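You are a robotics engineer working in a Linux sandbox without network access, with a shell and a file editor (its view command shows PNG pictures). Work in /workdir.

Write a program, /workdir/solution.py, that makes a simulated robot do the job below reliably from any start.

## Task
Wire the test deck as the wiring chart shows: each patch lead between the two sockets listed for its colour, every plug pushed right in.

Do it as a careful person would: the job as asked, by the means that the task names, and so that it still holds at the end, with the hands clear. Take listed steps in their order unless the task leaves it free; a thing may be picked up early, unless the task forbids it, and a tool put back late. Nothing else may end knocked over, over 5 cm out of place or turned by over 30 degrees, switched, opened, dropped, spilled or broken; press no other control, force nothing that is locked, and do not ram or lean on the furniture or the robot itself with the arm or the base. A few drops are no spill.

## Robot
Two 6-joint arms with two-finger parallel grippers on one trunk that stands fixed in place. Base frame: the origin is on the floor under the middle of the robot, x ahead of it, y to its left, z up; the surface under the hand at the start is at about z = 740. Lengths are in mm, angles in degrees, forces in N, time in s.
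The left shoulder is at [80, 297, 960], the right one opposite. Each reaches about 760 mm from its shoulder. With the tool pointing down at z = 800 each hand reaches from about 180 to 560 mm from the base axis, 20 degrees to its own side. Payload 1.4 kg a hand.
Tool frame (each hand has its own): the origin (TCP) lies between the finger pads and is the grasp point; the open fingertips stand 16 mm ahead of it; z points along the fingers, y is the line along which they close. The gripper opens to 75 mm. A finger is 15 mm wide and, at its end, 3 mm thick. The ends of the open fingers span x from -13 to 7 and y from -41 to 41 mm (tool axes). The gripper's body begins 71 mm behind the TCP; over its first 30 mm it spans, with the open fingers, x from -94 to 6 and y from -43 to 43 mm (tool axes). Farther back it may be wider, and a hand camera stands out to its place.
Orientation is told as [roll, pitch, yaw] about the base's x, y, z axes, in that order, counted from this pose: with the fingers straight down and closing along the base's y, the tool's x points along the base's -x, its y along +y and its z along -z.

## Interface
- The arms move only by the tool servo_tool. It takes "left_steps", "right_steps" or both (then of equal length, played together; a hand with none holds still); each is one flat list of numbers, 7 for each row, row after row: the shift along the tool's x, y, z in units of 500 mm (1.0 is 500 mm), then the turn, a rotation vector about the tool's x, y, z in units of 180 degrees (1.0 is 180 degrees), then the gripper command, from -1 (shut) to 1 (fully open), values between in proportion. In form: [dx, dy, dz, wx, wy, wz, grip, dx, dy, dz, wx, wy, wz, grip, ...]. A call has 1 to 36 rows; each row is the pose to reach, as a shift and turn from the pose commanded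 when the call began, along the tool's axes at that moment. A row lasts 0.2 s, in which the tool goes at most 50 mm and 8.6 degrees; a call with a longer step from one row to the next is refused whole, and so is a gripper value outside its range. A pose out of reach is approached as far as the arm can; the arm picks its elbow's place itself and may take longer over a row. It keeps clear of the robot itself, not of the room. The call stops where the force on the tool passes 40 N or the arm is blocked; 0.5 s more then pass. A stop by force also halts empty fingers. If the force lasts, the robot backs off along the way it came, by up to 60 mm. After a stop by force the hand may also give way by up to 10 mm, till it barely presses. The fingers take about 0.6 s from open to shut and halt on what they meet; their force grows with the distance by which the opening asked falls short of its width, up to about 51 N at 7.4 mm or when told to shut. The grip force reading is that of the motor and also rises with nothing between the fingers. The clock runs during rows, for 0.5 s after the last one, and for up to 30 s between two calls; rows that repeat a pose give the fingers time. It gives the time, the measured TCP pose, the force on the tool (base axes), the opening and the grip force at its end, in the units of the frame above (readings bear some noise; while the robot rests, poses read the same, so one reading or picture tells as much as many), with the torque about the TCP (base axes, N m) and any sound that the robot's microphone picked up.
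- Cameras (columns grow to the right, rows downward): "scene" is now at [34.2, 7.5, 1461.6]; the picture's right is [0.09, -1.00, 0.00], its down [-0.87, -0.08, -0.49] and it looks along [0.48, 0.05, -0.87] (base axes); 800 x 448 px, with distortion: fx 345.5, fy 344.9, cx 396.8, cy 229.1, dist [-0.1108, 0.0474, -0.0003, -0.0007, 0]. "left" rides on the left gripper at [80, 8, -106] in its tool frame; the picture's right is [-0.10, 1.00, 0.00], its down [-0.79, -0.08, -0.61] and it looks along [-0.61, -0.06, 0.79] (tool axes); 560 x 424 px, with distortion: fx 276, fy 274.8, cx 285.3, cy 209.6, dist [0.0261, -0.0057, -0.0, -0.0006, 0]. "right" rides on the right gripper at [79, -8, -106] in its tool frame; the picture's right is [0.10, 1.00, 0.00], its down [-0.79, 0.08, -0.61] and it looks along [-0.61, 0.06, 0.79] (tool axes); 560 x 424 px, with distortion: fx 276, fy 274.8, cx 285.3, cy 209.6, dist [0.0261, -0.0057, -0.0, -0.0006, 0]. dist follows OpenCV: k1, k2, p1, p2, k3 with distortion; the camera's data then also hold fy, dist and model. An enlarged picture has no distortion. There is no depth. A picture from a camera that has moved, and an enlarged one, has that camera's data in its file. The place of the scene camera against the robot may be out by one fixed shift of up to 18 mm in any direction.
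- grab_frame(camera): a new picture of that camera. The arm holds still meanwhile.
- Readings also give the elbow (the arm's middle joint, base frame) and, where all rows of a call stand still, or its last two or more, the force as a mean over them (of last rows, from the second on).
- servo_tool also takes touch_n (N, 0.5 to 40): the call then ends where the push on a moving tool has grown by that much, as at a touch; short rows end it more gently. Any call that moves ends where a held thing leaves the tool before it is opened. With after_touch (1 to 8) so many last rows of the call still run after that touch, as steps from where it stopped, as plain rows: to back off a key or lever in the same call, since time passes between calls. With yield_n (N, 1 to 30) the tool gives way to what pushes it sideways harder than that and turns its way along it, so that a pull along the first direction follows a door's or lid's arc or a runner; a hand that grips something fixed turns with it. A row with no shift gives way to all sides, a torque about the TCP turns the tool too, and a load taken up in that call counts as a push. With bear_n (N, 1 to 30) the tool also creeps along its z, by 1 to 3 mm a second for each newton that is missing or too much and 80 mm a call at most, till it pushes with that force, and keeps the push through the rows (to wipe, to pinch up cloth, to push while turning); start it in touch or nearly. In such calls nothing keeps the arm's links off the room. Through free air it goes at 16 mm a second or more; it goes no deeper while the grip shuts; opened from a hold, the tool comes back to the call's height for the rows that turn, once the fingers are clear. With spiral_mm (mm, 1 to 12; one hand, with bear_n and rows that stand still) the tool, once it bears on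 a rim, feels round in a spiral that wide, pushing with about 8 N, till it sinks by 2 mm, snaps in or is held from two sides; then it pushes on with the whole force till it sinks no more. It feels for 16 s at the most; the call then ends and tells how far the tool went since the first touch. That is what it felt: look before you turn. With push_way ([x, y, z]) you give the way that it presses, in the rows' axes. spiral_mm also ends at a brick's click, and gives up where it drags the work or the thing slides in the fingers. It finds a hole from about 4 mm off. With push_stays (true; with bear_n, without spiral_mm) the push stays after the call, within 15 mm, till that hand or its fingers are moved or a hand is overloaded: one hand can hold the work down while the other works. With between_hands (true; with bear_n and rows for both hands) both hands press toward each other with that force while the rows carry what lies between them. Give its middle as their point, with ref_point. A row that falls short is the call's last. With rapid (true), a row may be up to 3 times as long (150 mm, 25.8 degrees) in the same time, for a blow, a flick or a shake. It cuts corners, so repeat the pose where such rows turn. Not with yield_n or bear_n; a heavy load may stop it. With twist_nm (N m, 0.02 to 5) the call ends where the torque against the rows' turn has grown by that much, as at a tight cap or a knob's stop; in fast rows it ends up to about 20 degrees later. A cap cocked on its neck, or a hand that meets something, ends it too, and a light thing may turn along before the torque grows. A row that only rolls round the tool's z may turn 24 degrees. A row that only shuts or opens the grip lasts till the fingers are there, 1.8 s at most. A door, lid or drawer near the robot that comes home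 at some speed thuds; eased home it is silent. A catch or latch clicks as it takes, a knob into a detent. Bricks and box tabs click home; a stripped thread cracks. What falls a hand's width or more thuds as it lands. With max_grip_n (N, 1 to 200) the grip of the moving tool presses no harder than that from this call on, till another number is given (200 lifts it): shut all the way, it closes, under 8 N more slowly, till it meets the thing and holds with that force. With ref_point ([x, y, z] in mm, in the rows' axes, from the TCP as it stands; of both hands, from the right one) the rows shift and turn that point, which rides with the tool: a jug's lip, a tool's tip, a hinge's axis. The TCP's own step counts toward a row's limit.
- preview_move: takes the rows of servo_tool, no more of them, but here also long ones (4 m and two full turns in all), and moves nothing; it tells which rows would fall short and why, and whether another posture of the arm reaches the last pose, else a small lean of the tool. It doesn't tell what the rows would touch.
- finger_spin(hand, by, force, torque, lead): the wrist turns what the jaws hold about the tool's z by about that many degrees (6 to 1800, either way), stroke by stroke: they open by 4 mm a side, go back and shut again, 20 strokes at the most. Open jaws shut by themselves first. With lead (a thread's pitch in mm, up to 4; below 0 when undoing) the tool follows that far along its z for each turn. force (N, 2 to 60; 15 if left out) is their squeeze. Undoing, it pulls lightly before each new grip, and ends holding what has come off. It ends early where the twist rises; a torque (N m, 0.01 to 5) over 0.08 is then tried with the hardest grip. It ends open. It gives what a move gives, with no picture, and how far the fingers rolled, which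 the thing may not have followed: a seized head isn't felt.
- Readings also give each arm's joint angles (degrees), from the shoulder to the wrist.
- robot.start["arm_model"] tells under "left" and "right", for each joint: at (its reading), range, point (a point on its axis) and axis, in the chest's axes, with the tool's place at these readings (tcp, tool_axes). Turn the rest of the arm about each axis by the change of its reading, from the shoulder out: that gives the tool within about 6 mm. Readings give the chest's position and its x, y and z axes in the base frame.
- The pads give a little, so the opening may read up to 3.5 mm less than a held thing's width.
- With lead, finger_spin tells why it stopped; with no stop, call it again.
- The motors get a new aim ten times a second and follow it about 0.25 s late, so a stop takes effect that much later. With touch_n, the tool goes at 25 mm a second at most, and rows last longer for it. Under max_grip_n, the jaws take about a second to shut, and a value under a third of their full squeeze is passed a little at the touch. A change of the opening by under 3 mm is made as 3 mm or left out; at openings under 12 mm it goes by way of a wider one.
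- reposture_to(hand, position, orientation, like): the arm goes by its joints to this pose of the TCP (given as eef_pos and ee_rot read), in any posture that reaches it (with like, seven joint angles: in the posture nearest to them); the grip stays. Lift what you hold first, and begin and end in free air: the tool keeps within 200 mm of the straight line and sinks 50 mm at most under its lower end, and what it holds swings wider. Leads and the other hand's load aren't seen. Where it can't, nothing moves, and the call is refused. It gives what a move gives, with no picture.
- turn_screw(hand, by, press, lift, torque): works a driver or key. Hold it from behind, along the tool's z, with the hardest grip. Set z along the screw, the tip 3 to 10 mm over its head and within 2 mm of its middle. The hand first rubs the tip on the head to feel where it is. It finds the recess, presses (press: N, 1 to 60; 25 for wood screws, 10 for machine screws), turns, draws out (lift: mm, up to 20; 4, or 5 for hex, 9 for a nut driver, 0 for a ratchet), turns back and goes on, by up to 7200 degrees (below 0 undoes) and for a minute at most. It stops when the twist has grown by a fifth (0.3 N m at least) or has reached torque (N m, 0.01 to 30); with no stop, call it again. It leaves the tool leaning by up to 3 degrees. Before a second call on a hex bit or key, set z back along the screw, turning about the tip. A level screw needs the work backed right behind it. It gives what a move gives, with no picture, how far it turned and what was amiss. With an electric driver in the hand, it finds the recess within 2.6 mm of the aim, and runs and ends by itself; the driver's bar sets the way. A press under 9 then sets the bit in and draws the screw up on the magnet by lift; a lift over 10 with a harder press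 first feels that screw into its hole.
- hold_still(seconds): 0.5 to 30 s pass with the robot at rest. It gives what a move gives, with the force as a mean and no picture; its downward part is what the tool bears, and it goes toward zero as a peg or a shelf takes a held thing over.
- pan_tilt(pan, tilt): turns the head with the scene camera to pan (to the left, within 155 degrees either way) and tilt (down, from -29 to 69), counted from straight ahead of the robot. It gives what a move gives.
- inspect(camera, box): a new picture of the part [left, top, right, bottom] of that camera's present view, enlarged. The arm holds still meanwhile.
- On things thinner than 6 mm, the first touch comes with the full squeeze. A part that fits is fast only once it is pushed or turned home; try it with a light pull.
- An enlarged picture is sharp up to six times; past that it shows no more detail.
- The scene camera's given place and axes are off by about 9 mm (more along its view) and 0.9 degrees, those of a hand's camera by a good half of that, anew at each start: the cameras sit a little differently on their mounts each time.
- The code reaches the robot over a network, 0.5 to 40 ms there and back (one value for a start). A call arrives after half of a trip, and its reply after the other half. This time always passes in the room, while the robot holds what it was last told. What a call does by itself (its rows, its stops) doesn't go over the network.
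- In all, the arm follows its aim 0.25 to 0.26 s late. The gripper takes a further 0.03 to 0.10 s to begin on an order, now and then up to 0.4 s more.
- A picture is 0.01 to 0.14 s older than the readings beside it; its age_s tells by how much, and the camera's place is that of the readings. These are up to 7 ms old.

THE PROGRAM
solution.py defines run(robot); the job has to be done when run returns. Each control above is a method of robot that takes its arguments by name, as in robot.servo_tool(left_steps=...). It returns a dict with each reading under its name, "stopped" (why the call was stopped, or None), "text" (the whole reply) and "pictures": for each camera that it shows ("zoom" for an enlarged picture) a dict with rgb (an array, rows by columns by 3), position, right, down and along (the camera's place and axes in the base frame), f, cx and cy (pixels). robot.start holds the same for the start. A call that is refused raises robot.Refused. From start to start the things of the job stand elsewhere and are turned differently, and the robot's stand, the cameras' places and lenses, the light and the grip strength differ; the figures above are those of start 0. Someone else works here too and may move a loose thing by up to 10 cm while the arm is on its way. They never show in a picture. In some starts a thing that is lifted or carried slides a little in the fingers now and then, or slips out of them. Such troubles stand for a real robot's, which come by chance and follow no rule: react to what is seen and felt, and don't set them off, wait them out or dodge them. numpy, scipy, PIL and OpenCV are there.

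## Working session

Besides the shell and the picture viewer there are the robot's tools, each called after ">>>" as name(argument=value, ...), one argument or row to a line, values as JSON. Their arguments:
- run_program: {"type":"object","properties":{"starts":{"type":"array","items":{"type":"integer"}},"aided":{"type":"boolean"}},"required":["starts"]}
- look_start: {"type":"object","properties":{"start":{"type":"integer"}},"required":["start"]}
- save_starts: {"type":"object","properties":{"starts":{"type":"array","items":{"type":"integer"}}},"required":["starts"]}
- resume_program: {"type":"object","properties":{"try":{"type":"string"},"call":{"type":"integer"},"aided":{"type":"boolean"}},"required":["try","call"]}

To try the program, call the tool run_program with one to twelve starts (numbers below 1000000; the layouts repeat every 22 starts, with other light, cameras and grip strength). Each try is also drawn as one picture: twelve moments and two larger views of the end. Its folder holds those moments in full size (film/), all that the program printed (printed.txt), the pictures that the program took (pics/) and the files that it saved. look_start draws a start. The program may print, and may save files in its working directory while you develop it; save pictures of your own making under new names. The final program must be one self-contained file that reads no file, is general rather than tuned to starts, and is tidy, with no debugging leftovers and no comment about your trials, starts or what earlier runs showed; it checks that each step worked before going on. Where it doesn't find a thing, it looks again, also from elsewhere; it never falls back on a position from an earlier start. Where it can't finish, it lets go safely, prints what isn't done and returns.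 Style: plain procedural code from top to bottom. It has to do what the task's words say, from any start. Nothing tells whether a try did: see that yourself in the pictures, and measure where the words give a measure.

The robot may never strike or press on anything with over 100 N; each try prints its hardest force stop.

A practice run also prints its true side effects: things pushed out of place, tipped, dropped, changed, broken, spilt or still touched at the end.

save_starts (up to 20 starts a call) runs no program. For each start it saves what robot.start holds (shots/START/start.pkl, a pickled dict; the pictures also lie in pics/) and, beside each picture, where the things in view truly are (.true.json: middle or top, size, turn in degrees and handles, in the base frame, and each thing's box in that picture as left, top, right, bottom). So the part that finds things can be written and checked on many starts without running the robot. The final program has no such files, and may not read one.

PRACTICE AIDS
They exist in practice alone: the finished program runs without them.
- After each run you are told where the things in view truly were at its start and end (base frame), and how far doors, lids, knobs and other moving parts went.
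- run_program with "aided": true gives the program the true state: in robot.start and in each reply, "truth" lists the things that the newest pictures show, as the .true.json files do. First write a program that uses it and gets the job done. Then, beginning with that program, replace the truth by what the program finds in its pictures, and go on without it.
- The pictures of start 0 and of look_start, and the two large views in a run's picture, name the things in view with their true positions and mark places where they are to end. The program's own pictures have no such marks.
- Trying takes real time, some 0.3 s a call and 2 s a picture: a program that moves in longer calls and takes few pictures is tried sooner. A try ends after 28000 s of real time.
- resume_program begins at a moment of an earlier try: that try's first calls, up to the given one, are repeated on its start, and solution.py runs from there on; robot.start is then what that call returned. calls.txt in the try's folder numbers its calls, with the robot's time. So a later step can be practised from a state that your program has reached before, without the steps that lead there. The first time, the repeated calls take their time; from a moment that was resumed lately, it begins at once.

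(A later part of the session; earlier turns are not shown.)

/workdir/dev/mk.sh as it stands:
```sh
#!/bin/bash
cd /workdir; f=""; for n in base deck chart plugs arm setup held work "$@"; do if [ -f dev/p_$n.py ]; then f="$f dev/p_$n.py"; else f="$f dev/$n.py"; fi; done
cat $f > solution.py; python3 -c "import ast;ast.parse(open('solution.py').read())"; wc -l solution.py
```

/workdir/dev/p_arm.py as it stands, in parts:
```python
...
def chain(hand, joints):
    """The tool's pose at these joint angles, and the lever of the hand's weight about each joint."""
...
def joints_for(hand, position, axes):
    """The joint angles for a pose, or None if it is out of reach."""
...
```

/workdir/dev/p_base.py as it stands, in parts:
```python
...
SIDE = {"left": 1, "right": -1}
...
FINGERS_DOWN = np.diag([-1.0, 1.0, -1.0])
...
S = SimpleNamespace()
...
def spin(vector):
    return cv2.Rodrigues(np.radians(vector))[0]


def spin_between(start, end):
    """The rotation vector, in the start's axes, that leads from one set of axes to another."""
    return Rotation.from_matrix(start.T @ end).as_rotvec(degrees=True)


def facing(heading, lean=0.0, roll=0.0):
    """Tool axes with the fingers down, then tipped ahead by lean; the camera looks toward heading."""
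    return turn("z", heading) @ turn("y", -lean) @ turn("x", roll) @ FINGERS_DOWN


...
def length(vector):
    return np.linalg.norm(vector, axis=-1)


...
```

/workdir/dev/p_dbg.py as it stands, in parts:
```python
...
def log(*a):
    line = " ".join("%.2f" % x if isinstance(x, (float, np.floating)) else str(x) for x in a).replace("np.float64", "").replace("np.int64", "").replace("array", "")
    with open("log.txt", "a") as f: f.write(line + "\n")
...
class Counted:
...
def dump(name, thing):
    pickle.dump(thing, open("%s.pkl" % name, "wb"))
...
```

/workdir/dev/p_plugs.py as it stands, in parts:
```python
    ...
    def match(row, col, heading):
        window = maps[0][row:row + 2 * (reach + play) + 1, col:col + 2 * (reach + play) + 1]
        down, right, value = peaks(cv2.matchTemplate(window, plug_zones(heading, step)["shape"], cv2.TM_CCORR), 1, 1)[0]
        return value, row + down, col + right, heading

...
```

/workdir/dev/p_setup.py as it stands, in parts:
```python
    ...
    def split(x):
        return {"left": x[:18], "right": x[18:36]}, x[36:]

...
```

```bash
cd /workdir; grep -v "^   plugs" runs/022_start38/log.txt | sed -n 1,75p | cut -c1-170
```

```text
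chart 0.94 True 1.00
fit 18 2.61 0.90 [ 0.3 -0.4 -0.6  0.2  0.9  1.1 -0.6 -0.3] 
 [ 2.1 -1.9  1.1 -1.4  1.4  0.3  0.   0.5 -0.2  0.8  0.3  0.  -3.5 -0.8  4.9 -0.4 -0.2  0.1] 
 [-2.4 -0.7  0.3  3.8 -0.6  3.1 -0.   0.2  0.3  0.8  0.4  0.   2.  -3.6 -4.5  0.2 -0.2 -0.2] [ 4.3  6.8 -1.4  1.7]
calls 51 73.96 deck [372.9 -86.8 772. ] -0.41
purple 4 t=61 #51 left 0 False False cost 40.00 [134.7 346.8] 210
   down [-2.1 -1.3 -1.9]
   grip 10.70 56.90
purple 4 t=98 #72 right 12 False True cost 18.22 [-114.7   -0.1] 336
SETBACK purple #78 something is in the right hand's way
purple 4 t=118 #87 right 12 False True cost 54.22 [-114.7   -0.1] 336
SETBACK purple #93 something is in the right hand's way
purple 4 t=138 #102 left 0 False False cost 80.28 [-111.4  -43. ] 70
   down [ 0.5 -0.5 -4.4]
   grip 10.40 57.10
purple 4 t=169 #122 right -12 False True cost 4.80 [-132.4  -36.2] 100
   down [ 0.6 -2.3 -2.3]
   grip 10.70 57.00
   side #135 [ 2.6  1.5 87. ] 0.45 [-3.8  1.8  0.5] 0.48
   pin 2.60 [-1.8  0.1 -0.3]
   turned 2.60 11.50 5.10 [-3.5, 0.2, -0.6] [ 0.9 -0.6  0.2]
   side #149 [-4.5  3.6 10. ] 0.45 [-4.8  1.  -0.5] 0.48
   pin 2.60 [ 0.2 -1.6  0.2]
   turned 2.60 11.50 6.90 [-1.8, 0.8, 0.9] [-0.  -0.5  0.8]
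   side #161 [-4.5  3.5 11. ] 0.48 [-5.6  0.8 -1. ] 0.48
   pin 2.60 [ 0.8 -2.   0.4]
   turned 2.60 11.50 6.10 [-3.6, 1.1, 0.1] [ 0.5 -0.1  0.8]
   side #173 [-4.4  3.5 12. ] 0.48 [-6.   0.4 -1.5] 0.48
   socket 19 [ 0.2  0.1 -0.5] [ 0.1  0.1 -0.2]
   own #178 [ 0.   0.6 -1.8  0.   1. ] 0.36
   aim [1.2 2.  3.8] 100
   in 1.50 [-0.9  3.   1.9] [-1.1, -0.1, 3.6]
   in -2 [-1.7  3.   1.2] [-2.7, -0.9, 5.5]
   in -6 [-0.4  3.2  0.5] [-1.5, -0.6, 8.3]
   feel [-1.5  2.7  0.4] [-1.1, -0.4, 10.0]
   feel [-1.4  2.5  0.7] [-1.2, -0.9, 10.6]
   feel [-1.5  1.8  0.8] [-3.9, -2.3, 8.1]
   feel [0.6 2.4 1.7] [-0.9, -0.5, 8.7]
   feel [-1.2  2.   0.6] [-4.6, -1.9, 8.2]
   feel [-1.5  1.6  0.9] [-5.9, -2.3, 9.7]
   feel [0.3 2.2 0.4] [-2.3, -2.6, 10.1]
   feel [-1.9  0.9  1.3] [-0.5, -1.3, 10.0]
   socket 15 [-0.2  1.3  0.4] [ 0.1 -0.   0.1]
   own #197 [ 0.  -0.7 -1.   0.  -2. ] 0.34
   aim [-0.   2.3  3. ] 100
   in 1.50 [-1.3  2.5  1.5] [1.3, 1.2, 5.4]
   in -2 [-0.4  2.3  1.5] [1.8, 0.6, 6.4]
   in -6 [-0.8  2.2  1.1] [-0.1, 0.6, 9.3]
   feel [-0.3  2.   0.8] [-1.8, -1.4, 7.9]
   feel [-1.6  1.1  1.3] [-0.6, 1.0, 9.0]
   feel [-0.9  1.5  1.4] [-3.3, -2.0, 4.9]
   feel [0.2 1.9 1.8] [-0.1, 0.4, 6.8]
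   feel [-1.4  1.7  1.5] [-0.3, 1.2, 7.2]
   feel [-1.6  1.   1.2] [-4.3, -2.5, 6.3]
   feel [0.1 1.3 1.1] [-4.0, -3.5, 6.6]
   feel [-1.   1.   1.5] [-0.1, -0.2, 7.8]
   socket 17 [-0.1  1.4  0.4] [0.1 0.  0.1]
   own #216 [0.  0.3 0.  0.  2. ] 0.35
   aim [0.6 0.4 4.5] 100
   in 1.50 [ 0.1 -1.5  1.8] [-0.2, 0.1, 2.9]
   in -2 [ 1.6 -1.1  1.1] [-1.2, -0.9, 3.9]
   in -6 [ 0.4 -1.8  1.2] [-1.4, -1.0, 7.6]
   feel [ 1.2 -1.   1.1] [-2.6, -1.4, 4.4]
   feel [ 0.7 -1.5  1.7] [1.9, -0.1, 5.4]
   feel [-0.2 -2.   1. ] [-1.6, -0.5, 6.5]
   feel [ 1.3 -1.4  1.6] [0.2, -0.2, 6.2]
   feel [-0.2 -1.6  1.7] [1.4, 1.8, 5.9]
   feel [-1.  -1.8  1. ] [-3.0, -1.9, 4.9]
   feel [ 1.5 -0.8  0.7] [-0.4, -0.6, 7.8]
   feel [-0.3 -1.3  1.4] [2.3, 1.2, 6.2]
   socket 18 [-0.9  2.   0.3] [ 0.1 -0.1  0. ]
   own #236 [ 0.   0.2  0.2  0.  -1. ] 0.36
   aim [1.8 2.2 5.1] 100
   in 1.50 [0.5 3.1 1.6] [-0.2, -0.2, 1.0]
   in -2 [-0.4  1.8  1.6] [-1.0, -0.2, 4.1]
```

```bash
cd /workdir; ls runs/022_start38 | tr '\n' ' ' | cut -c1-3000; cat dev/ins.py dev/mont.py
```

```text
calls.txt deck_0177_purple.pkl deck_0196_purple.pkl deck_0215_purple.pkl deck_0235_purple.pkl deck_0369_blue.pkl deck_0385_blue.pkl deck_0400_blue.pkl deck_0418_blue.pkl deck_0483_blue.pkl deck_0501_blue.pkl deck_0520_blue.pkl deck_0539_blue.pkl deck_0618_orange.pkl deck_0637_orange.pkl deck_0652_orange.pkl deck_0668_orange.pkl deck_0685_orange.pkl deck_0705_orange.pkl f_0071_purple.jpg f_0086_purple.jpg f_0101_purple.jpg f_0121_purple.jpg f_0266_purple.jpg f_0277_purple.jpg f_0304_blue.jpg f_0322_blue.jpg f_0338_blue.jpg f_0449_blue.jpg f_0570_blue.jpg f_0578_blue.jpg f_0634_orange.jpg f_0732_orange.jpg f_0740_orange.jpg f_0748_orange.jpg f_0756_orange.jpg f_0764_orange.jpg film film.png in_628_orange.jpg in_628_orange.pkl log.txt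 o_0_purple.jpg o_1_blue.jpg o_2_orange.jpg own_0178_purple.jpg own_0197_purple.jpg own_0216_purple.jpg own_0236_purple.jpg own_0370_blue.jpg own_0386_blue.jpg own_0401_blue.jpg own_0419_blue.jpg own_0484_blue.jpg own_0502_blue.jpg own_0521_blue.jpg own_0540_blue.jpg own_0619_orange.jpg own_0653_orange.jpg own_0669_orange.jpg own_0686_orange.jpg own_0706_orange.jpg pics pin_141_purple.jpg pin_141_purple.pkl pin_153_purple.jpg pin_153_purple.pkl pin_165_purple.jpg pin_165_purple.pkl pin_357_blue.jpg pin_357_blue.pkl pin_471_blue.jpg pin_471_blue.pkl pin_604_orange.jpg pin_604_orange.pkl printed.txt rows.pkl side_0135_purple.jpg side_0149_purple.jpg side_0161_purple.jpg side_0173_purple.jpg side_0352_blue.jpg side_0365_blue.jpg side_0464_blue.jpg side_0479_blue.jpg side_0599_orange.jpg side_0612_orange.jpg side_0646_orange.jpg solution.py st_blue_287.pkl st_blue_301.pkl st_blue_319.pkl st_blue_335.pkl st_blue_446.pkl st_blue_567.pkl st_blue_575.pkl st_orange_585.pkl st_orange_631.pkl st_orange_729.pkl st_orange_737.pkl st_orange_745.pkl st_orange_753.pkl st_orange_761.pkl st_purple_118.pkl st_purple_263.pkl st_purple_274.pkl st_purple_51.pkl st_purple_68.pkl st_purple_83.pkl st_purple_98.pkl trace.txt turned_144_purple.jpg turned_144_purple.pkl turned_156_purple.jpg turned_156_purple.pkl turned_168_purple.jpg turned_168_purple.pkl turned_360_blue.jpg turned_360_blue.pkl turned_474_blue.jpg turned_474_blue.pkl turned_607_orange.jpg turned_607_orange.pkl 
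import sys,re
num=lambda l:[float(x) for x in re.findall(r'-?\d+\.?\d*',l)]
for d in sys.argv[1:]:
    cur=None;ok=[];bad=[]
    for l in open(f'runs/{d}/log.txt'):
        if re.match(r'[a-z]+ \d+ t=',l): w=l.split(); h=f'{w[0][:3]}{w[1]}{w[4][0]}'
        elif l.startswith('   own'): n=num(l); own='#%d a%.0f k%.0f'%(n[0],n[3],n[5]); 
        elif l.startswith('   aim'): cur=f'{h} {own}'
        elif l.startswith('   in -6'): cur+=' in%.0f,%.0f,%.0f'%tuple(num(l)[1:4])
        elif l.startswith('   spiral'): cur+=' SP%.0f,%.0f,%.0f'%tuple(num(l)[:3])
        elif l.startswith('   push'): n=num(l); cur+=' %d:%.0f'%(n[0],n[3])+('!' if 'snap' in l else '')
        elif l.startswith('   eased'):
            (ok if '!' in cur else bad).append(cur)
    print('==',d,' '.join(c.split()[0]+('s' if 'SP' in c else '')+'@'+c.split()[-1][:2] for c in ok)); print('\n'.join(bad))
import sys,cv2,numpy as np
d=sys.argv[1]; cols=int(sys.argv[2]); w=int(sys.argv[3]); ims=[]
for n in sys.argv[4:]:
    im=cv2.imread(f'{d}/{n}.png' if not n.endswith('.png') and not n.endswith('.jpg') else (n if n.startswith('/') else f'{d}/{n}'))
    if im is None: print('missing',n); continue
    im=cv2.resize(im,(w,int(im.shape[0]*w/im.shape[1])),interpolation=cv2.INTER_AREA)
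    cv2.putText(im,n.split('/')[-1],(4,14),0,.5,(0,255,255),1); ims.append(im)
rows=[]
for i in range(0,len(ims),cols):
    r=ims[i:i+cols]; H=max(x.shape[0] for x in r)
    r=[np.pad(x,((0,H-x.shape[0]),(0,0),(0,0))) for x in r]+[np.zeros((H,w,3),np.uint8)]*(cols-len(r))
    rows.append(np.hstack(r))
cv2.imwrite('/workdir/dev/v.png',np.vstack(rows))
```

```bash
cd /workdir; python3 dev/mont.py runs/022_start38 3 520 own_0178_purple.jpg own_0197_purple.jpg own_0216_purple.jpg own_0370_blue.jpg own_0386_blue.jpg own_0484_blue.jpg own_0653_orange.jpg own_0669_orange.jpg side_0173_purple.jpg
```

```text
(no output)
```

View /workdir/dev/v.png

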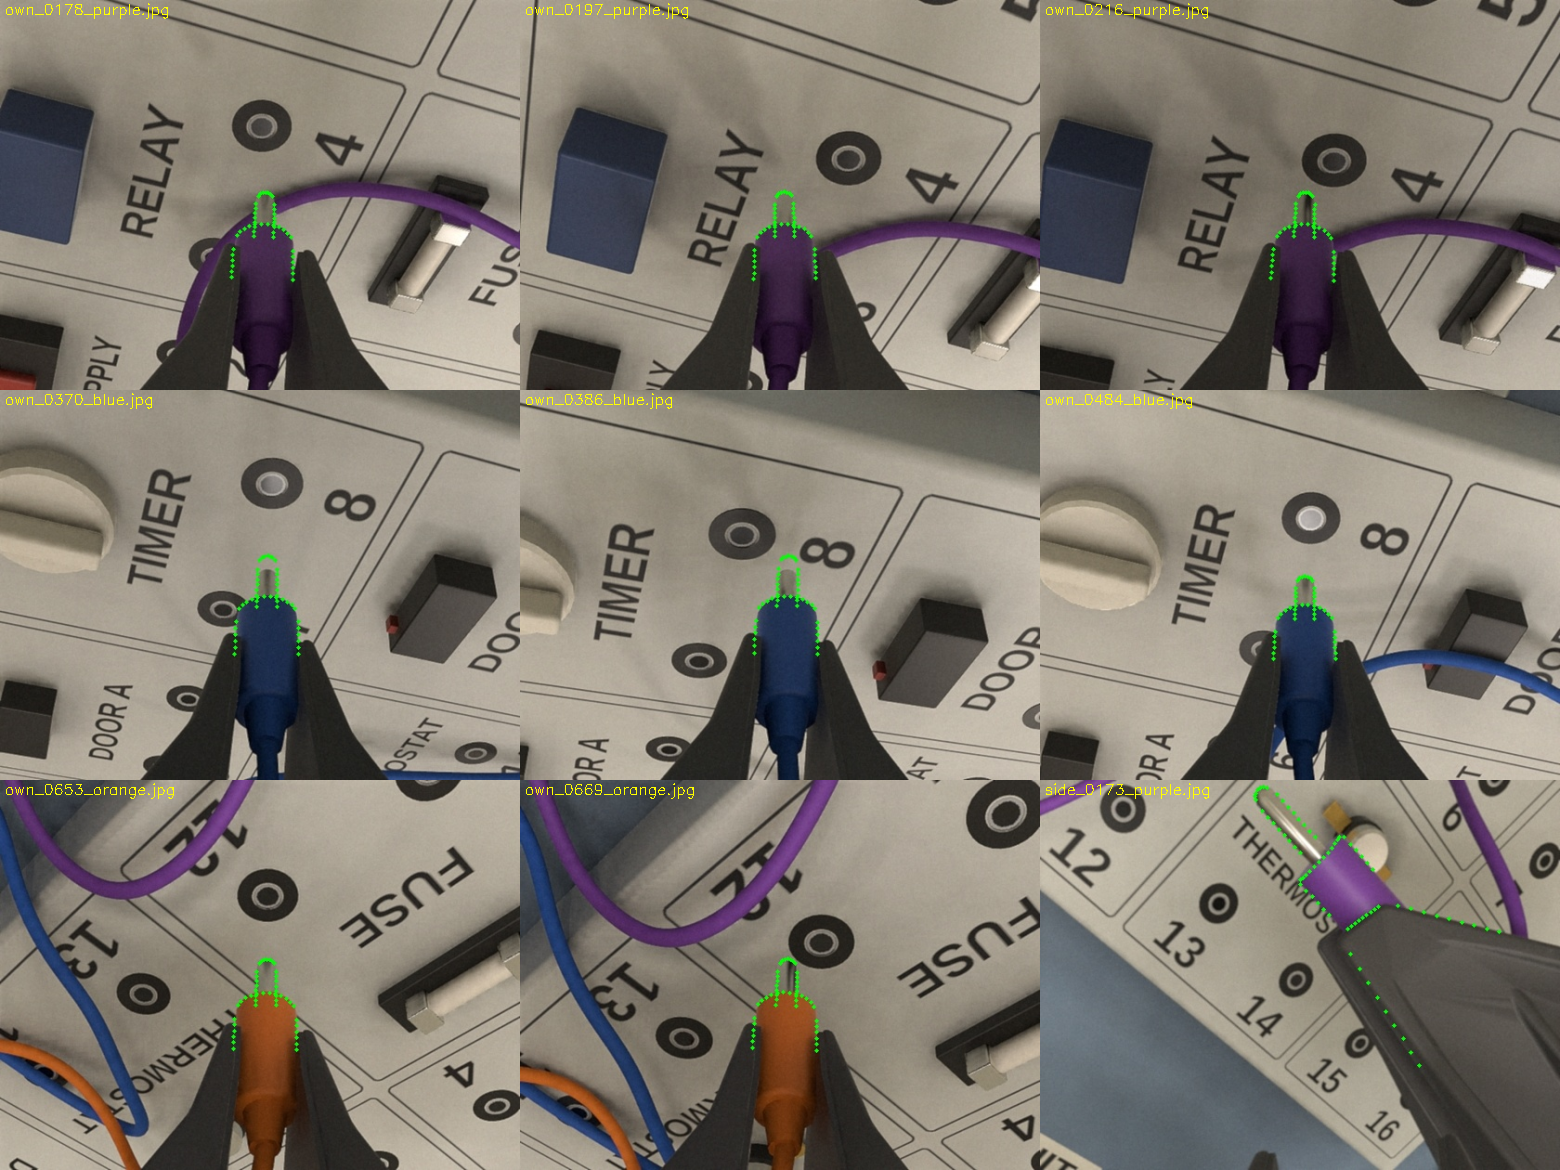

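```bash
cd /workdir; awk '/^#174 /,/^#215 /' runs/022_start38/trace.txt | cut -c1-170 | sed 's/ r[0-9]* / /' | head -90
```

```text
#174 t255.0 l n18 turn_upright p[329.5 391.4 981.6] e[ 0.4  0.2 -0.1] F[-2.  -1.1 -0.9] op23.7 gf0   
      miss [-0.5  1.4  1.6] [15. 70. 69. 64. 40. 37.]
#175 t259.3 r n19 insert p[420.7 -68.4 875.5] e[  0.5 -12.3 100.5] F[-3.9 -4.1 -1.7] op10.7 gf57   
      miss [-3.4  3.  -0.8] [30. 72. 60. 42. 48. 37.]
#176 t260.4 r n3 insert p[424.  -71.1 838.7] e[ -0.  -11.8 100.3] F[0.1 0.1 0.5] op10.7 gf57   
      miss [-0.2  0.4  0.3] [31. 72. 62. 43. 48. 40.]
#179 t261.8 r n3 insert p[423.3 -71.1 819.5] e[ -0.8 -11.8 100.3] F[-0.1  0.1  0.3] op10.7 gf57   
      miss [-1.2  0.2 -1.6] [30. 72. 62. 43. 48. 40.]
#180 t262.8 r n2 settle p[422.5 -72.3 815.3] e[ -0.5 -12.  100. ] F[-1.7 -0.9  1.6] op10.7 gf57   
      miss [-2.  -1.  -2.8] [30. 71. 62. 43. 46. 40.]
#181 t263.7 r n2 settle p[423.1 -71.5 817.3] e[ -0.9 -11.5 100.6] F[ 0.1 -0.2 -1.4] op10.7 gf57   
      miss [-1.4 -0.2 -0.8] [28. 72. 63. 42. 42. 39.]
#182 t264.6 r n2 settle p[426.7 -69.3 820. ] e[ -1.4 -12.4 100. ] F[ 1.7  0.1 -0.1] op10.7 gf57   
      miss [2.2 2.  1.9] [28. 72. 63. 40. 41. 37.]
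#183 t265.5 r n2 settle p[422.4 -70.4 817.9] e[ -0.8 -11.9 100.4] F[ 2.6  1.7 -0.5] op10.7 gf57   
      miss [-2.   0.9 -0.2] [26. 72. 62. 39. 41. 37.]
#184 t266.4 r n2 find_hole p[422.  -72.5 816. ] e[ -0.6 -11.8 100.2] F[-1.1 -0.1  3.6] op10.7 gf57   
      miss [-2.5 -1.2  0.4] [26. 73. 62. 44. 41. 37.]
#185 t267.3 r n2 find_hole p[422.2 -73.3 815.3] e[ -0.5 -11.7 100.1] F[-2.7 -0.9  5.5] op10.7 gf57   
      miss [-2.3 -2.   3.2] [26. 74. 62. 44. 41. 37.]
#186 t268.4 r n3 find_hole p[421.7 -72.  814.7] e[ -0.5 -11.7  99.8] F[-1.5 -0.6  8.3] op10.7 gf57   
      miss [-2.8 -0.7  6.6] [25. 74. 62. 44. 41. 36.]
#187 t269.4 r n2 find_hole p[422.3 -73.  814.5] e[ -0.6 -11.8  99.7] F[-1.1 -0.4 10. ] op10.7 gf57   
      miss [-2.2 -1.7  0.6] [25. 74. 62. 44. 41. 38.]
#188 t270.3 r n2 find_hole p[422.4 -73.  814.8] e[ -0.7 -11.9  99.9] F[-1.2 -0.9 10.6] op10.7 gf57   
      miss [-2.  -0.2  1. ] [25. 74. 62. 44. 41. 38.]
#189 t271.2 r n2 find_hole p[423.4 -72.9 814.9] e[ -0.3 -11.8  99.8] F[-3.9 -2.3  8.1] op10.7 gf57   
      miss [-2.5 -2.1  0.8] [25. 74. 61. 44. 41. 38.]
#190 t272.1 r n2 find_hole p[422.  -71.1 815.7] e[ -1.1 -11.9 100.3] F[-0.9 -0.5  8.7] op10.7 gf57   
      miss [-1.6 -0.9  1.5] [24. 67. 55. 44. 40. 38.]
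#191 t273.0 r n2 find_hole p[422.7 -72.9 814.6] e[ -1.  -12.  100.1] F[-4.6 -1.9  8.2] op10.7 gf57   
      miss [-0.7  0.2 -0.4] [25. 67. 56. 46. 40. 40.]
#192 t273.9 r n2 find_hole p[423.4 -73.  815. ] e[ -0.6 -11.9 100. ] F[-5.9 -2.3  9.7] op10.7 gf57   
      miss [-3.  -1.3  1.1] [25. 67. 56. 46. 40. 40.]
#193 t274.9 r n2 find_hole p[422.9 -71.  814.5] e[ -0.2 -11.6 100.3] F[-2.3 -2.6 10.1] op10.7 gf57   
      miss [-1.3 -1.7  0.2] [26. 67. 56. 50. 40. 43.]
#194 t275.8 r n2 find_hole p[423.8 -73.4 815.4] e[ -1.2 -12.  100. ] F[-0.5 -1.3 10. ] op10.7 gf57   
      miss [ 1.  -1.1  1.6] [24. 65. 56. 50. 40. 43.]
#195 t276.9 r n3 insert p[432.6 -63.5 821.3] e[ -3.5 -13.3 101.9] F[-0.6 -0.2 -0.3] op10.7 gf57   
      miss [  8.1   7.8 -14.8] [23. 66. 63. 57. 37. 37.]
#198 t278.1 r n2 insert p[429.2 -66.5 821.6] e[ -0.2 -12.5 100.2] F[-2.  -1.8  0. ] op10.7 gf57   
      miss [4.9 3.6 0.6] [23. 65. 63. 58. 37. 38.]
#199 t279.0 r n2 settle p[423.9 -70.3 816.4] e[  1.4 -12.   99.8] F[-0.1  1.2  0.2] op10.7 gf57   
      miss [-0.4 -0.2 -1.5] [23. 65. 65. 58. 37. 38.]
#200 t279.9 r n2 settle p[424.2 -68.7 817.1] e[  1.1 -12.  100.1] F[ 3.   1.8 -0.2] op10.7 gf57   
      miss [-0.1  1.4 -0.8] [22. 67. 65. 58. 38. 38.]
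#201 t280.8 r n2 settle p[424.8 -70.1 816.6] e[  1.  -12.1  99.9] F[ 1.   2.4 -0.1] op10.7 gf57   
      miss [ 0.5 -0.  -1.3] [21. 67. 65. 58. 38. 38.]
#202 t281.7 r n2 settle p[422.2 -70.3 816.9] e[  1.4 -11.8  99.7] F[2.4 0.8 0. ] op10.7 gf57   
      miss [-2.1 -0.2 -1. ] [20. 67. 66. 57. 38. 38.]
#203 t282.6 r n2 find_hole p[422.4 -71.6 815.4] e[  1.5 -11.8  99.5] F[1.3 1.2 5.4] op10.7 gf57   
      miss [-1.9 -1.5 -0. ] [19. 68. 65. 61. 37. 39.]
#204 t283.5 r n2 find_hole p[422.3 -70.7 815.5] e[  1.3 -11.7  99.7] F[1.8 0.6 6.4] op10.7 gf57   
      miss [-2.  -0.6  3.5] [18. 68. 66. 61. 36. 39.]
#205 t284.6 r n3 find_hole p[422.5 -71.2 815. ] e[  1.4 -12.   99.6] F[-0.1  0.6  9.3] op10.7 gf57   
      miss [-1.8 -1.1  7.1] [17. 68. 66. 61. 35. 39.]
#206 t285.6 r n2 find_hole p[422.6 -70.7 814.7] e[  1.4 -11.9  99.8] F[-1.8 -1.4  7.9] op10.7 gf57   
      miss [-1.7 -0.6  0.4] [17. 68. 66. 61. 36. 39.]
#207 t286.5 r n2 find_hole p[423.5 -71.9 815.2] e[  1.1 -12.   99.7] F[-0.6  1.   9. ] op10.7 gf58   
      miss [-0.8 -0.3  1.2] [17. 67. 65. 61. 36. 39.]
#208 t287.4 r n2 find_hole p[423.3 -71.1 815.3] e[  1.6 -11.8  99.7] F[-3.3 -2.   4.9] op10.7 gf57   
      miss [-2.4 -1.5  0.8] [17. 67. 65. 54. 36. 39.]
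#209 t288.3 r n2 find_hole p[422.5 -70.1 815.7] e[  1.2 -11.9  99.7] F[-0.1  0.4  6.8] op10.7 gf58   
      miss [-0.8 -1.2  1.1] [17. 65. 65. 56. 36. 40.]
#210 t289.2 r n2 find_hole p[422.8 -71.8 815.4] e[  1.  -12.   99.7] F[-0.3  1.2  7.2] op10.7 gf56   
      miss [-0.5  0.1  0.4] [18. 65. 65. 56. 36. 42.]
#211 t290.1 r n2 find_hole p[423.8 -71.7 815.1] e[  1.3 -11.9  99.9] F[-4.3 -2.5  6.3] op10.7 gf57   
      miss [-2.5 -1.3  0.4] [18. 68. 70. 54. 36. 42.]
#212 t291.0 r n2 find_hole p[423.2 -69.9 815.1] e[  1.5 -11.7  99.5] F[-4.  -3.5  6.6] op10.7 gf57   
      miss [-0.7 -1.8  0.7] [19. 68. 70. 61. 35. 41.]
#213 t292.0 r n2 find_hole p[423.3 -71.3 815.4] e[  0.8 -12.   99.5] F[-0.1 -0.2  7.8] op10.7 gf57   
      miss [ 0.8 -0.2  1.1] [18. 66. 70. 61. 35. 43.]
#214 t293.1 r n3 insert p[429.2 -66.1 822. ] e[ -0.4 -12.7 101.1] F[-0.5 -0.2 -1.5] op10.7 gf57   
      miss [  4.9   4.  -13.9] [18. 67. 77. 67. 35. 43.]
#217 t294.3 r n2 insert p[427.3 -69.6 817.9] e[ -1.7 -12.  100.6] F[ 2.6  0.7 -1. ] op10.7 gf57   
      miss [ 3.5  0.5 -3. ] [18. 67. 76. 60. 33. 45.]
#218 t300.6 r n29 sweep p[425.  -69.9 816.9] e[ -0.9 -11.9 100.3] F[ 2.6  2.  -1.4] op10.7 gf57   
      miss [ 1.2  0.2 -2. ] [18. 67. 76. 60. 33. 45.]
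#219 t301.5 r n2 settle p[423.2 -70.2 819.7] e[ -1.5 -12.1 100.4] F[ 1.3  0.1 -0.4] op10.7 gf58   
      miss [-0.6 -0.1  1.8] [18. 67. 76. 60. 34. 45.]
#220 t302.4 r n2 settle p[425.6 -69.8 823.1] e[ -1.4 -12.2  99.9] F[-3.4 -1.2  0.1] op10.7 gf56   
      miss [1.8 0.3 5.2] [17. 70. 73. 57. 34. 45.]
#221 t303.3 r n2 settle p[423.2 -70.4 815.5] e[ -1.1 -12.2 100.4] F[-2.  -1.7  0.8] op10.7 gf57   
      miss [-0.6 -0.3 -2.4] [17. 70. 68. 53. 34. 44.]
#222 t304.3 r n2 settle p[423.4 -69.6 818.4] e[ -0.9 -12.  100. ] F[-2.6 -1.   0.4] op10.7 gf57   
      miss [-0.4  0.6  0.5] [17. 70. 66. 52. 34. 41.]
#223 t305.2 r n2 find_hole p[425.  -69.9 815.7] e[ -1.5 -12.1 100.4] F[-0.2  0.1  2.9] op10.7 gf57   
      miss [1.2 0.3 0.3] [17. 70. 64. 46. 34. 40.]
#224 t306.1 r n2 find_hole p[424.4 -68.7 815. ] e[ -1.4 -12.3 100.5] F[-1.2 -0.9  3.9] op10.7 gf57   
      miss [0.6 1.5 3.1] [16. 70. 64. 46. 33. 41.]
```

```bash
cd /workdir; cat > dev/aim.py <<'E'
import sys,re,glob,numpy as np
num=lambda l:[float(x) for x in re.findall(r'-?\d+\.?\d*',l)]
for d in sorted(glob.glob(f'runs/{sys.argv[1]}*')):
    out=[]
    L=open(f'{d}/log.txt').read().split('\n')
    for i,l in enumerate(L):
        if re.match(r'[a-z]+ \d+ t=',l): w=l.split(); h=f'{w[0][:3]}{w[1]}{w[4][0]}'
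        elif l.startswith('   aim'):
            hd=num(l)[3]; a=num(L[i+1])[1:4]; b=num(L[i+2])[1:4]; c=num(L[i+3])[1:4]
            k=i+4; f=[]
            while L[k].startswith('   feel'): f.append(num(L[k])[:3]); k+=1
            ok=L[k].startswith('   push')
            s=f'{h} h{hd:.0f} a({a[0]:.1f},{a[1]:.1f},{a[2]:.1f}) b({b[0]:.1f},{b[1]:.1f},{b[2]:.1f})'
            if ok: p=num(L[k]); s+=f' IN{len(f)} ({p[1]:.1f},{p[2]:.1f})base'
            else: f=np.array(f); s+=f' x z{np.median(f[:,2]):.1f}'
            out.append(s)
    print('==',d); print('\n'.join(out))
E
python3 dev/aim.py 022
```

```text
== runs/022_start34
pur4l h-100 a(1.1,-0.9,2.1) b(0.1,1.2,-1.8) IN0 (-0.9,-2.0)base
pur7r h20 a(0.1,-0.2,1.7) b(-2.0,1.6,-2.2) IN0 (-1.5,-0.5)base
blu8r h90 a(1.4,-2.2,4.0) b(0.4,-2.8,-0.1) x z0.1
blu8r h90 a(-0.3,0.7,0.3) b(0.1,-0.1,-0.7) IN0 (-0.8,-1.1)base
blu16r h20 a(1.6,-0.3,1.9) b(0.6,1.2,1.5) x z1.7
blu16r h20 a(3.4,0.2,2.0) b(2.1,0.8,0.9) x z0.9
blu16r h20 a(-0.7,-0.3,0.5) b(-1.5,0.1,-2.8) IN0 (-1.8,0.5)base
== runs/022_start35
gre6r h100 a(1.8,-0.2,2.9) b(-1.1,0.7,-2.0) IN3 (-0.5,0.4)base
gre15r h10 a(0.9,-0.6,1.3) b(0.6,0.5,1.3) x z1.0
gre15r h10 a(-1.4,-1.0,-0.6) b(-0.8,-0.4,-2.7) IN0 (-0.8,-0.2)base
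yel5r h100 a(0.2,0.4,3.8) b(1.2,1.5,2.3) x z2.4
yel5r h100 a(-0.5,1.2,1.1) b(-2.0,0.8,-2.5) IN0 (-1.4,-1.2)base
yel5U h100 a(0.5,-0.1,2.1) b(-0.8,-1.2,1.6) x z1.3
yel5U h100 a(-2.0,1.8,1.9) b(0.2,1.5,1.9) x z1.4
yel5U h100 a(3.0,-6.0,5.1) b(1.4,-4.2,1.0) IN6 (-0.9,-2.7)base
yel5U h100 a(-0.3,2.9,0.4) b(-0.9,2.2,0.4) x z-0.1
yel5U h100 a(0.3,0.7,1.5) b(-1.3,0.2,-1.5) IN0 (-2.1,1.0)base
yel5U h100 a(-0.4,0.4,0.9) b(-0.6,0.2,-1.5) x z-2.1
yel5U h100 a(1.7,0.2,0.2) b(-0.6,0.2,-0.3) x z-0.2
yel5U h100 a(0.3,0.6,-1.5) b(-1.2,0.3,-2.0) IN0 (-0.8,0.2)base
yel14r h20 a(-0.9,-1.2,-1.1) b(0.9,0.2,-2.4) IN0 (-0.4,0.5)base
== runs/022_start36
pur4l h-60 a(-0.5,1.6,-0.5) b(0.2,-1.5,-1.4) x z-1.1
pur4l h-60 a(-1.4,-0.4,1.7) b(-1.8,0.4,1.2) x z0.8
pur4l h-60 a(3.0,1.5,1.9) b(0.4,0.3,-2.8) IN0 (0.2,-1.0)base
pur4l h-60 a(0.7,-0.4,2.8) b(-1.0,-0.2,-1.0) IN3 (-1.0,-3.0)base
pur7r h10 a(1.0,1.1,0.4) b(0.0,2.5,0.4) x z-0.3
pur7r h10 a(-3.4,-2.1,0.5) b(-4.1,-1.4,-0.7) x z-0.6
pur7r h10 a(7.4,1.2,6.3) b(2.7,1.1,0.1) x z-0.4
pur7r h10 a(-0.2,0.1,0.8) b(-1.6,-0.3,-2.0) IN0 (-2.6,1.0)base
blu8r h100 a(-1.0,0.6,-0.2) b(-0.1,0.5,-2.6) IN1 (-1.1,0.3)base
blu16r h10 a(0.1,-0.4,1.6) b(-1.9,-0.4,-2.7) IN0 (-2.3,-0.4)base
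ora12r h-30 a(-1.3,-0.9,0.8) b(-0.6,0.0,-2.2) IN0 (-1.3,1.1)base
ora12U h50 a(-0.7,-0.6,0.9) b(0.4,-1.0,0.1) IN0 (-1.1,-1.0)base
ora13l h-20 a(0.1,-0.6,1.5) b(0.5,0.1,-2.0) IN0 (-0.7,-0.8)base
== runs/022_start37
pur4l h-100 a(-0.2,-0.0,2.5) b(0.1,-0.4,-3.2) IN0 (0.1,-0.3)base
pur4U h100 a(-1.4,0.7,-0.3) b(-1.7,0.2,-0.2) IN5 (-0.3,-0.3)base
pur4U h100 a(-1.4,1.1,0.2) b(0.0,1.8,-0.5) IN0 (0.0,0.4)base
pur4U h100 a(-0.2,0.8,0.2) b(-0.2,0.8,0.2) x z0.3
pur4U h100 a(1.5,-0.1,1.8) b(0.8,-0.9,-0.2) x z-0.6
pur4U h100 a(3.5,-4.6,6.9) b(-1.0,-0.5,-3.7) IN0 (0.0,0.6)base
ora12r h-40 a(-0.6,1.0,2.3) b(-0.3,0.6,1.6) x z1.4
ora12r h-40 a(-0.2,-0.6,-0.4) b(-1.0,-0.4,-2.8) IN0 (0.2,0.1)base
ora12U h-40 a(-1.4,0.7,1.8) b(0.2,1.0,1.2) x z1.1
ora12U h-40 a(0.4,-1.1,1.0) b(0.4,-1.0,0.6) x z0.3
ora12U h-40 a(-0.0,0.6,0.8) b(0.3,0.4,0.4) x z-0.2
ora12U h-40 a(-0.1,-0.5,0.7) b(-0.7,-0.5,0.0) x z0.0
ora12r h-40 a(-0.0,0.8,1.6) b(-0.8,0.6,-1.6) IN0 (0.8,0.1)base
ora12U h-40 a(-1.6,-1.8,0.9) b(-0.8,-1.1,-3.2) IN0 (0.3,-0.5)base
ora12U h-40 a(0.7,-2.0,0.1) b(-0.2,0.2,-2.5) IN0 (0.6,-0.4)base
ora13r h20 a(-0.5,0.6,2.0) b(0.5,-0.4,2.1) x z1.2
ora13r h20 a(-1.4,-0.5,2.4) b(-1.6,-1.4,1.7) x z1.4
ora13r h20 a(-0.1,0.8,2.3) b(-0.5,-0.6,0.8) x z1.1
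ora13r h20 a(-0.4,-0.5,0.8) b(-2.0,0.6,-2.5) IN0 (-1.8,-0.7)base
== runs/022_start38
pur4r h100 a(-0.9,3.0,1.9) b(-1.7,3.0,1.2) x z0.8
pur4r h100 a(-1.3,2.5,1.5) b(-0.4,2.3,1.5) x z1.4
pur4r h100 a(0.1,-1.5,1.8) b(1.6,-1.1,1.1) x z1.2
pur4r h100 a(0.5,3.1,1.6) b(-0.4,1.8,1.6) x z1.0
blu8r h100 a(-0.6,-0.9,1.9) b(-0.0,-1.0,1.3) x z0.5
blu8r h100 a(-0.5,0.7,0.2) b(1.1,0.7,0.2) x z-0.6
blu8r h100 a(0.2,0.1,1.7) b(0.5,-0.4,-0.1) x z-0.5
blu8r h100 a(0.5,-2.0,2.1) b(0.8,-0.8,-0.3) x z-0.6
blu8r h100 a(0.2,-0.4,2.4) b(-0.2,-0.1,1.9) x z1.4
blu8r h100 a(-0.6,0.1,1.5) b(0.6,0.6,0.5) x z0.6
blu8r h100 a(-0.2,0.6,1.4) b(0.2,0.3,1.0) x z0.1
blu8r h100 a(-0.1,0.3,0.9) b(-0.4,-0.1,0.9) x z0.3
ora12r h-50 a(-0.7,-0.9,1.0) b(-1.1,-0.7,-1.6) IN1 (-1.8,0.2)base
ora12U h-50 a(0.8,0.9,1.9) b(-0.4,1.1,1.3) x z1.3
ora12U h-50 a(-0.2,-3.5,1.0) b(0.3,-3.1,1.0) x z0.5
ora12U h-50 a(-0.5,0.1,1.3) b(0.1,-0.3,0.9) x z0.6
ora12U h-50 a(-1.3,2.8,1.9) b(-0.7,3.6,1.2) x z0.4
== runs/022_start39
bla1l h-100 a(0.7,-0.4,0.9) b(-1.0,0.4,-1.2) IN0 (0.8,0.5)base
bla9l h-10 a(2.4,-2.0,2.1) b(1.8,-0.1,1.7) x z1.2
bla9l h-10 a(-2.8,0.8,1.0) b(-4.2,-0.5,-4.0) IN0 (-3.3,1.3)base
bla9l h-10 a(1.4,-0.6,1.4) b(1.1,-0.4,1.0) x z0.6
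bla9l h-10 a(-1.4,-1.1,1.5) b(-1.1,-0.6,-2.5) IN0 (-0.8,1.0)base
red2l h-100 a(0.2,0.3,1.9) b(1.2,2.0,0.4) IN0 (0.7,0.8)base
red11l h-10 a(-0.3,0.6,0.5) b(-0.0,-0.4,-2.9) IN0 (-0.1,0.5)base
whi3l h-100 a(0.6,-0.4,0.6) b(0.7,-1.4,-2.9) IN0 (-0.6,0.8)base
whi10l h-10 a(-1.0,2.1,0.5) b(-0.7,-1.1,-2.0) IN0 (-0.4,0.2)base
```

```bash
cd /workdir; cat > dev/t20.py <<'E'
import pickle,sys,numpy as np
exec(open('/workdir/dev/p_base.py').read()); exec(open('/workdir/dev/p_arm.py').read())
np.set_printoptions(precision=2,suppress=True,linewidth=200)
def load(d):
    f=open(f'runs/{d}/rows.pkl','rb'); R=[]
    while True:
        try: R.append(pickle.load(f))
        except EOFError: break
    return R
def cmds(R,hand,st):
    j=np.delete(st[hand+'_joint angles'],2); p,a,_=chain(hand,j); out=[]
    for n,rows,opt,r in R:
        j=np.delete(r[hand+'_joint angles'],2)
        if hand in rows:
            s,w=rows[hand][-1]; p,a=p+a@s,a@spin(w)
        c=joints_for(hand,p,a)
        out.append((n,hand in rows,opt,r['stopped'],'out of reach' in r['text'],c,j,r[hand+'_contact_force']))
    return out
if __name__=='__main__':
    R=load(sys.argv[1]); hand=sys.argv[2]
    st=R[0][3]
    o=cmds(R[1:],hand,st); pj=np.delete(st[hand+'_joint angles'],2)
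    for n,m,opt,stop,short,c,j,F in o:
        if m and int(sys.argv[3])<=n<=int(sys.argv[4]): print(n,'dj',j-pj,'c-j',None if c is None else c-j,'F%.0f'%length(np.array(F)),[k for k in opt],bool(stop) or '',short or '')
        pj=j
E
python3 dev/t20.py 022_start38 right 1 75 | cut -c1-150;  python3 dev/t20.py 022_start38 right 170 203 | cut -c1-150
```

```text
33 dj [100.8  -4.6  27.  -11.5   3.7  15.4] c-j [-0.22 -0.2  -0.47  0.18 -0.38  0.1 ] F2 []  
35 dj [  5.    2.   10.4 -10.3   0.  -33.4] c-j [-0.04  0.73 -0.06 -0.13 -0.35 -0.55] F1 []  
37 dj [ 10.2   3.2 -12.   -1.5  17.2  88.4] c-j [-0.11  0.48 -1.02 -0.1  -0.22  0.34] F3 []  
39 dj [  5.2   0.7   2.7   1.6  13.9 -30.4] c-j [-0.08  0.25 -0.38  0.11 -0.01 -0.29] F1 []  
41 dj [-21.5  -8.5  22.7 -30.9 -25.3 -15.4] c-j [-0.76 -0.42  0.47 -0.64 -1.17 -0.14] F3 []  
43 dj [ -1.1  12.9 -15.1  -1.9 -10.4 -23.7] c-j [-0.59  1.01 -1.1   0.59 -1.09 -0.06] F3 []  
45 dj [ -7.8 -17.9   6.8  18.5 -21.7   6. ] c-j [-0.83 -0.13  0.12  0.41 -1.14  0.31] F2 []  
47 dj [  6.4  -2.6 -12.5  33.8  26.3  -3.5] c-j [-0.27 -0.12 -0.9   0.15 -0.21 -0.6 ] F0 []  
49 dj [ -0.7  -3.    2.5 -29.4  -3.9   0.5] c-j [-0.79 -0.15  0.24 -0.8  -1.31  0.25] F2 []  
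51 dj [-95.   17.6 -31.3  28.7   0.6  -5.8] c-j [-0.1   1.2  -0.57  0.34  0.45  0.01] F0 []  
52 dj [56.   1.3  6.   7.2  3.4 -4.9] c-j [-0.19  1.    0.45  0.2   0.12 -0.68] F1 []  
69 dj [-0.3 -0.3  0.  -0.4  0.4 -0.3] c-j [-0.52 -0.26  0.44 -0.44 -0.3  -0.44] F3 []  
73 dj [ 64.9   4.8  30.4 -31.6 -11.2 -91.4] c-j [-0.92  0.84 -0.1   0.1  -1.4  -0.91] F1 []  
75 dj [ 1.1  4.7  3.3 -7.5 -0.9  1. ] c-j [ 0.2   1.42  0.69 -1.81 -1.23  0.53] F2 []  True
175 dj [  18.9   25.8  -56.7   67.1   40.6 -121.8] c-j [  3.28   1.51   8.9  -12.02   2.14   2.87] F6 []  
176 dj [-0.3  2.4  4.8 -7.4  0.6 -0.1] c-j [  2.81   3.15   7.96 -12.19   2.01   3.62] F1 []  
179 dj [ 0.2  0.9  3.2 -4.8  0.4  0.4] c-j [  2.97   3.74   6.96 -11.96   2.1    3.54] F0 []  
180 dj [-0.2  0.2  0.7 -0.8 -0.3  0. ] c-j [  2.82   3.88   6.5  -11.83   1.47   3.14] F3 []  
181 dj [ 0.3 -0.1 -0.3  0.3  0.6 -0.2] c-j [  2.94   2.1    6.23 -11.41   1.88   2.91] F1 []  
182 dj [-0.3 -0.1 -0.5 -0.3 -0.6  0.4] c-j [  2.86   2.06   6.77 -12.05   1.65   3.26] F2 []  
183 dj [ 0.3  0.   0.5  0.3  0.2 -0.2] c-j [  2.96   2.77   7.04 -11.36   2.15   2.8 ] F3 []  
184 dj [-0.2  0.1  0.3 -0.1  0.  -0.1] c-j [  2.76   4.23   6.54 -12.35   2.1    2.81] F4 []  
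185 dj [-0.1  0.1  0.   0.   0.   0. ] c-j [  2.78   4.8    6.6  -13.43   2.1    3.28] F6 []  
186 dj [ 0.2  0.1  0.  -0.2  0.1  0.5] c-j [  2.93   5.8    6.63 -14.89   2.02   2.98] F8 []  
187 dj [-0.2 -0.1  0.2 -0.2 -0.1 -0.1] c-j [  2.76   6.02   6.45 -15.33   1.36   2.33] F10 []  
188 dj [ 0.  -0.1  0.1 -0.1  0.  -0.1] c-j [  2.59   6.26   6.54 -15.71   1.34   1.9 ] F11 []  
189 dj [-0.1  0.5 -0.9  0.8 -0.1 -0.1] c-j [  2.65   6.01   5.74 -16.54   1.48   1.63] F9 []  
190 dj [ 0.4 -0.8  1.2 -1.2  0.2  0. ] c-j [  3.05   5.17   6.53 -16.65   2.22   2.17] F9 []  
191 dj [-0.3  0.1  0.1 -0.1 -0.1 -0.1] c-j [  2.51   6.12   5.62 -15.75   1.38   1.48] F10 []  
192 dj [-0.1  0.4 -0.8  0.8 -0.1 -0.1] c-j [  2.43   6.44   5.2  -15.95   1.44   1.31] F12 []  
193 dj [ 0.3  0.6 -0.9  0.8  0.1  0. ] c-j [  3.01   6.18   5.73 -17.65   2.27   2.35] F11 []  
194 dj [-0.3 -1.1  1.7 -1.7  0.1  0.2] c-j [  2.71   5.47   6.6  -18.1    2.18   2.28] F10 []  
195 dj [ 0.3 -0.1 -1.2 -1.1 -0.4 -1.1] c-j [  2.96   2.45   6.17 -12.37   1.84   2.55] F1 []  
198 dj [-0.3  1.9 -3.5  4.8 -0.5  0.7] c-j [  2.54   3.6    6.23 -11.05   1.24   3.03] F3 []  
199 dj [-0.1  0.5  0.4  0.7 -0.2  0. ] c-j [  2.6    3.68   6.93 -11.16   1.28   3.25] F1 []  
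200 dj [ 0.2 -0.1  0.  -0.2  0.1  0. ] c-j [  2.9    2.34   7.5  -12.2    2.04   3.35] F4 []  
201 dj [-0.2 -0.1  0.3 -0.3  0.   0. ] c-j [  2.65   2.12   7.55 -11.97   2.09   3.49] F3 []  
202 dj [ 0.2 -0.1  0.1  0.4  0.1  0.3] c-j [  2.89   2.02   7.14 -11.22   2.02   3.36] F3 []  
203 dj [-0.2  0.1  0.2 -0.2 -0.1  0. ] c-j [  2.63   3.81   6.98 -12.44   1.63   2.58] F6 []  
```

```bash
cd /workdir; cat > dev/t21.py <<'E'
exec(open('/workdir/dev/t20.py').read().split("if __name__")[0])
for d in ('022_start38','022_start36','022_start34'):
  R=load(d)
  for hand in SIDE:
    D=[];W=[]
    for n,rows,opt,r in R:
        if hand in rows:
            p,a,_=chain(hand,np.delete(r[hand+'_joint angles'],2))
            D.append(np.array(r[hand+'_eef_pos'])-p); W.append(spin_between(a,Rotation.from_euler('xyz',r[hand+'_ee_rot'],degrees=True).as_matrix()@FINGERS_DOWN))
    D=np.array(D);W=np.array(W); print(d,hand,D.mean(0),D.std(0),np.diff(D,axis=0).std(0)/1.41,W.mean(0),W.std(0))
print(R[200][3]['text']); print(R[200][3].keys())
E
python3 dev/t21.py
```

```text
022_start38 left [-0. -0.  0.] [0.23 0.21 0.22] [0.22 0.2  0.22] [ 0. -0.  0.] [0.05 0.05 0.05]
022_start38 right [0.02 0.   0.02] [0.26 0.24 0.23] [0.26 0.24 0.23] [-0.  0. -0.] [0.06 0.05 0.05]
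022_start36 left [-0.02  0.01  0.  ] [0.24 0.25 0.26] [0.23 0.24 0.27] [ 0.01 -0.   -0.  ] [0.05 0.05 0.06]
022_start36 right [-0.   -0.03 -0.03] [0.23 0.22 0.26] [0.25 0.21 0.24] [ 0.01  0.01 -0.  ] [0.05 0.05 0.05]
022_start34 left [-0.01 -0.02  0.01] [0.21 0.23 0.24] [0.22 0.21 0.23] [ 0. -0.  0.] [0.05 0.05 0.05]
022_start34 right [-0.02  0.02 -0.01] [0.24 0.23 0.25] [0.23 0.24 0.24] [-0.    0.   -0.01] [0.04 0.05 0.05]
time_s: 434.0
left_eef_pos: [317.0, 391.9, 980.9]
left_ee_rot: [-0.3, 0.6, -4.0]
left_contact_force: [2.0, 0.2, 0.5]
left_moment: [0.05, 0.01, -0.08]
left_opening: 23.6
left_gripper_force: 0.1
left_joint angles: [-16.5, 9.6, 0.0, 94.0, 77.0, 89.9, -20.5]
left_elbow: [120.9, 318.0, 1220.1]
right_eef_pos: [369.7, -92.7, 912.3]
right_ee_rot: [0.1, -10.6, 20.8]
right_contact_force: [-2.8, -1.8, -1.1]
right_moment: [0.04, 0.0, 0.0]
right_opening: 10.7
right_gripper_force: 54.7
right_joint angles: [33.3, 23.1, 0.0, 91.2, 55.3, 92.2, 12.3]
right_elbow: [163.0, -231.9, 1203.1]
right joints allow a turn about the tool's z of: [110.0, -130.0]
chest position: [0.0, -0.0, 960.0]
chest axes: [[1.0, 0.0, 0.0], [0.0, 1.0, 0.0], [0.0, 0.0, 1.0]]
head pan, tilt: [0.1, 58.1]
dict_keys(['stopped', 'text', 'time_s', 'left_eef_pos', 'left_ee_rot', 'left_contact_force', 'left_moment', 'left_opening', 'left_gripper_force', 'left_joint angles', 'left_elbow', 'right_eef_pos', 'right_ee_rot', 'right_contact_force', 'right_moment', 'right_opening', 'right_gripper_force', 'right_joint angles', 'right_elbow', "right joints allow a turn about the tool's z of", 'chest position', 'chest axes', 'head pan, tilt'])
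```

```bash
cd /workdir; cat > dev/x7.py <<'E'


def run(robot):
    S.robot, S.now, S.t0 = Counted(robot), robot.start, time.time()
    S.opening = dict.fromkeys(SIDE, 10)
    def read(hand):
        return joints_for(hand, np.array(S.now[hand + "_eef_pos"]), Rotation.from_euler("xyz", S.now[hand + "_ee_rot"], degrees=True).as_matrix() @ FINGERS_DOWN)
    cmd = {h: read(h) for h in SIDE}
    rec = []
    def go(tag, seqs):
        rows = {}
        for h, seq in seqs.items():
            p, a, _ = chain(h, cmd[h])
            rows[h] = [(a.T @ (chain(h, q)[0] - p), spin_between(a, chain(h, q)[1])) for q in seq]
            cmd[h] = np.array(seq[-1])
        steps = {hand + "_steps": [float(x) for shift, angle in own for x in (*shift / 500, *angle / 180, S.opening[hand] / 37.5 - 1)] for hand, own in rows.items()}
        S.now = S.robot.servo_tool(**steps)
        rec.append((tag, {h: (cmd[h].copy(), read(h), S.now[h + "_contact_force"]) for h in SIDE}, S.now["time_s"], S.now["stopped"], "out of reach" in S.now["text"]))
    home = {"left": joints_for("left", np.array([420, 200, 900.]), facing(-60, 12)), "right": joints_for("right", np.array([380, -150, 900.]), facing(10, 12))}
    go("home", {h: list(np.linspace(cmd[h], home[h], 31)[1:]) for h in SIDE})
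    for _ in range(3): go("still", {h: [cmd[h]] for h in SIDE})
    for j in range(6):
        for s in [1] * 8 + [-1] * 10 + [1] * 8:
            go("j%d" % j, {h: [cmd[h] + 0.25 * s * np.eye(6)[j]] for h in SIDE})
        go("back", {h: [home[h]] for h in SIDE})
    rng = np.random.default_rng(1)
    for k in range(40):
        go("rand", {h: [home[h] + rng.normal(0, 0.7, 6)] for h in SIDE})
        if k % 4 == 0: go("still", {h: [cmd[h]] for h in SIDE})
    amp = np.array([0.6, 1.3, 1.1, 0.9, 0.9, 0.7])
    for name, pattern in (("d1", [(-1) ** k * (1 - k / 12) for k in range(13)]), ("d2", [(-1) ** (k // 2) * (1 - (k // 2) / 10) for k in range(22)]),
                          ("d3", [2 * (-1) ** k * (1 - k / 20) for k in range(21)])):
        for k in range(12):
            t = {h: home[h] + rng.normal(0, 0.5, 6) for h in SIDE}
            go("pre", {h: [t[h] + rng.normal(0, 1.2, 6)] for h in SIDE})
            go(name, {h: [t[h] + amp * [1, 1, -1, 1, 1, 1] * x for x in pattern] for h in SIDE})
    dump("ident", rec)
E
dev/mk.sh dbg x7
```

```text
1331 solution.py
```

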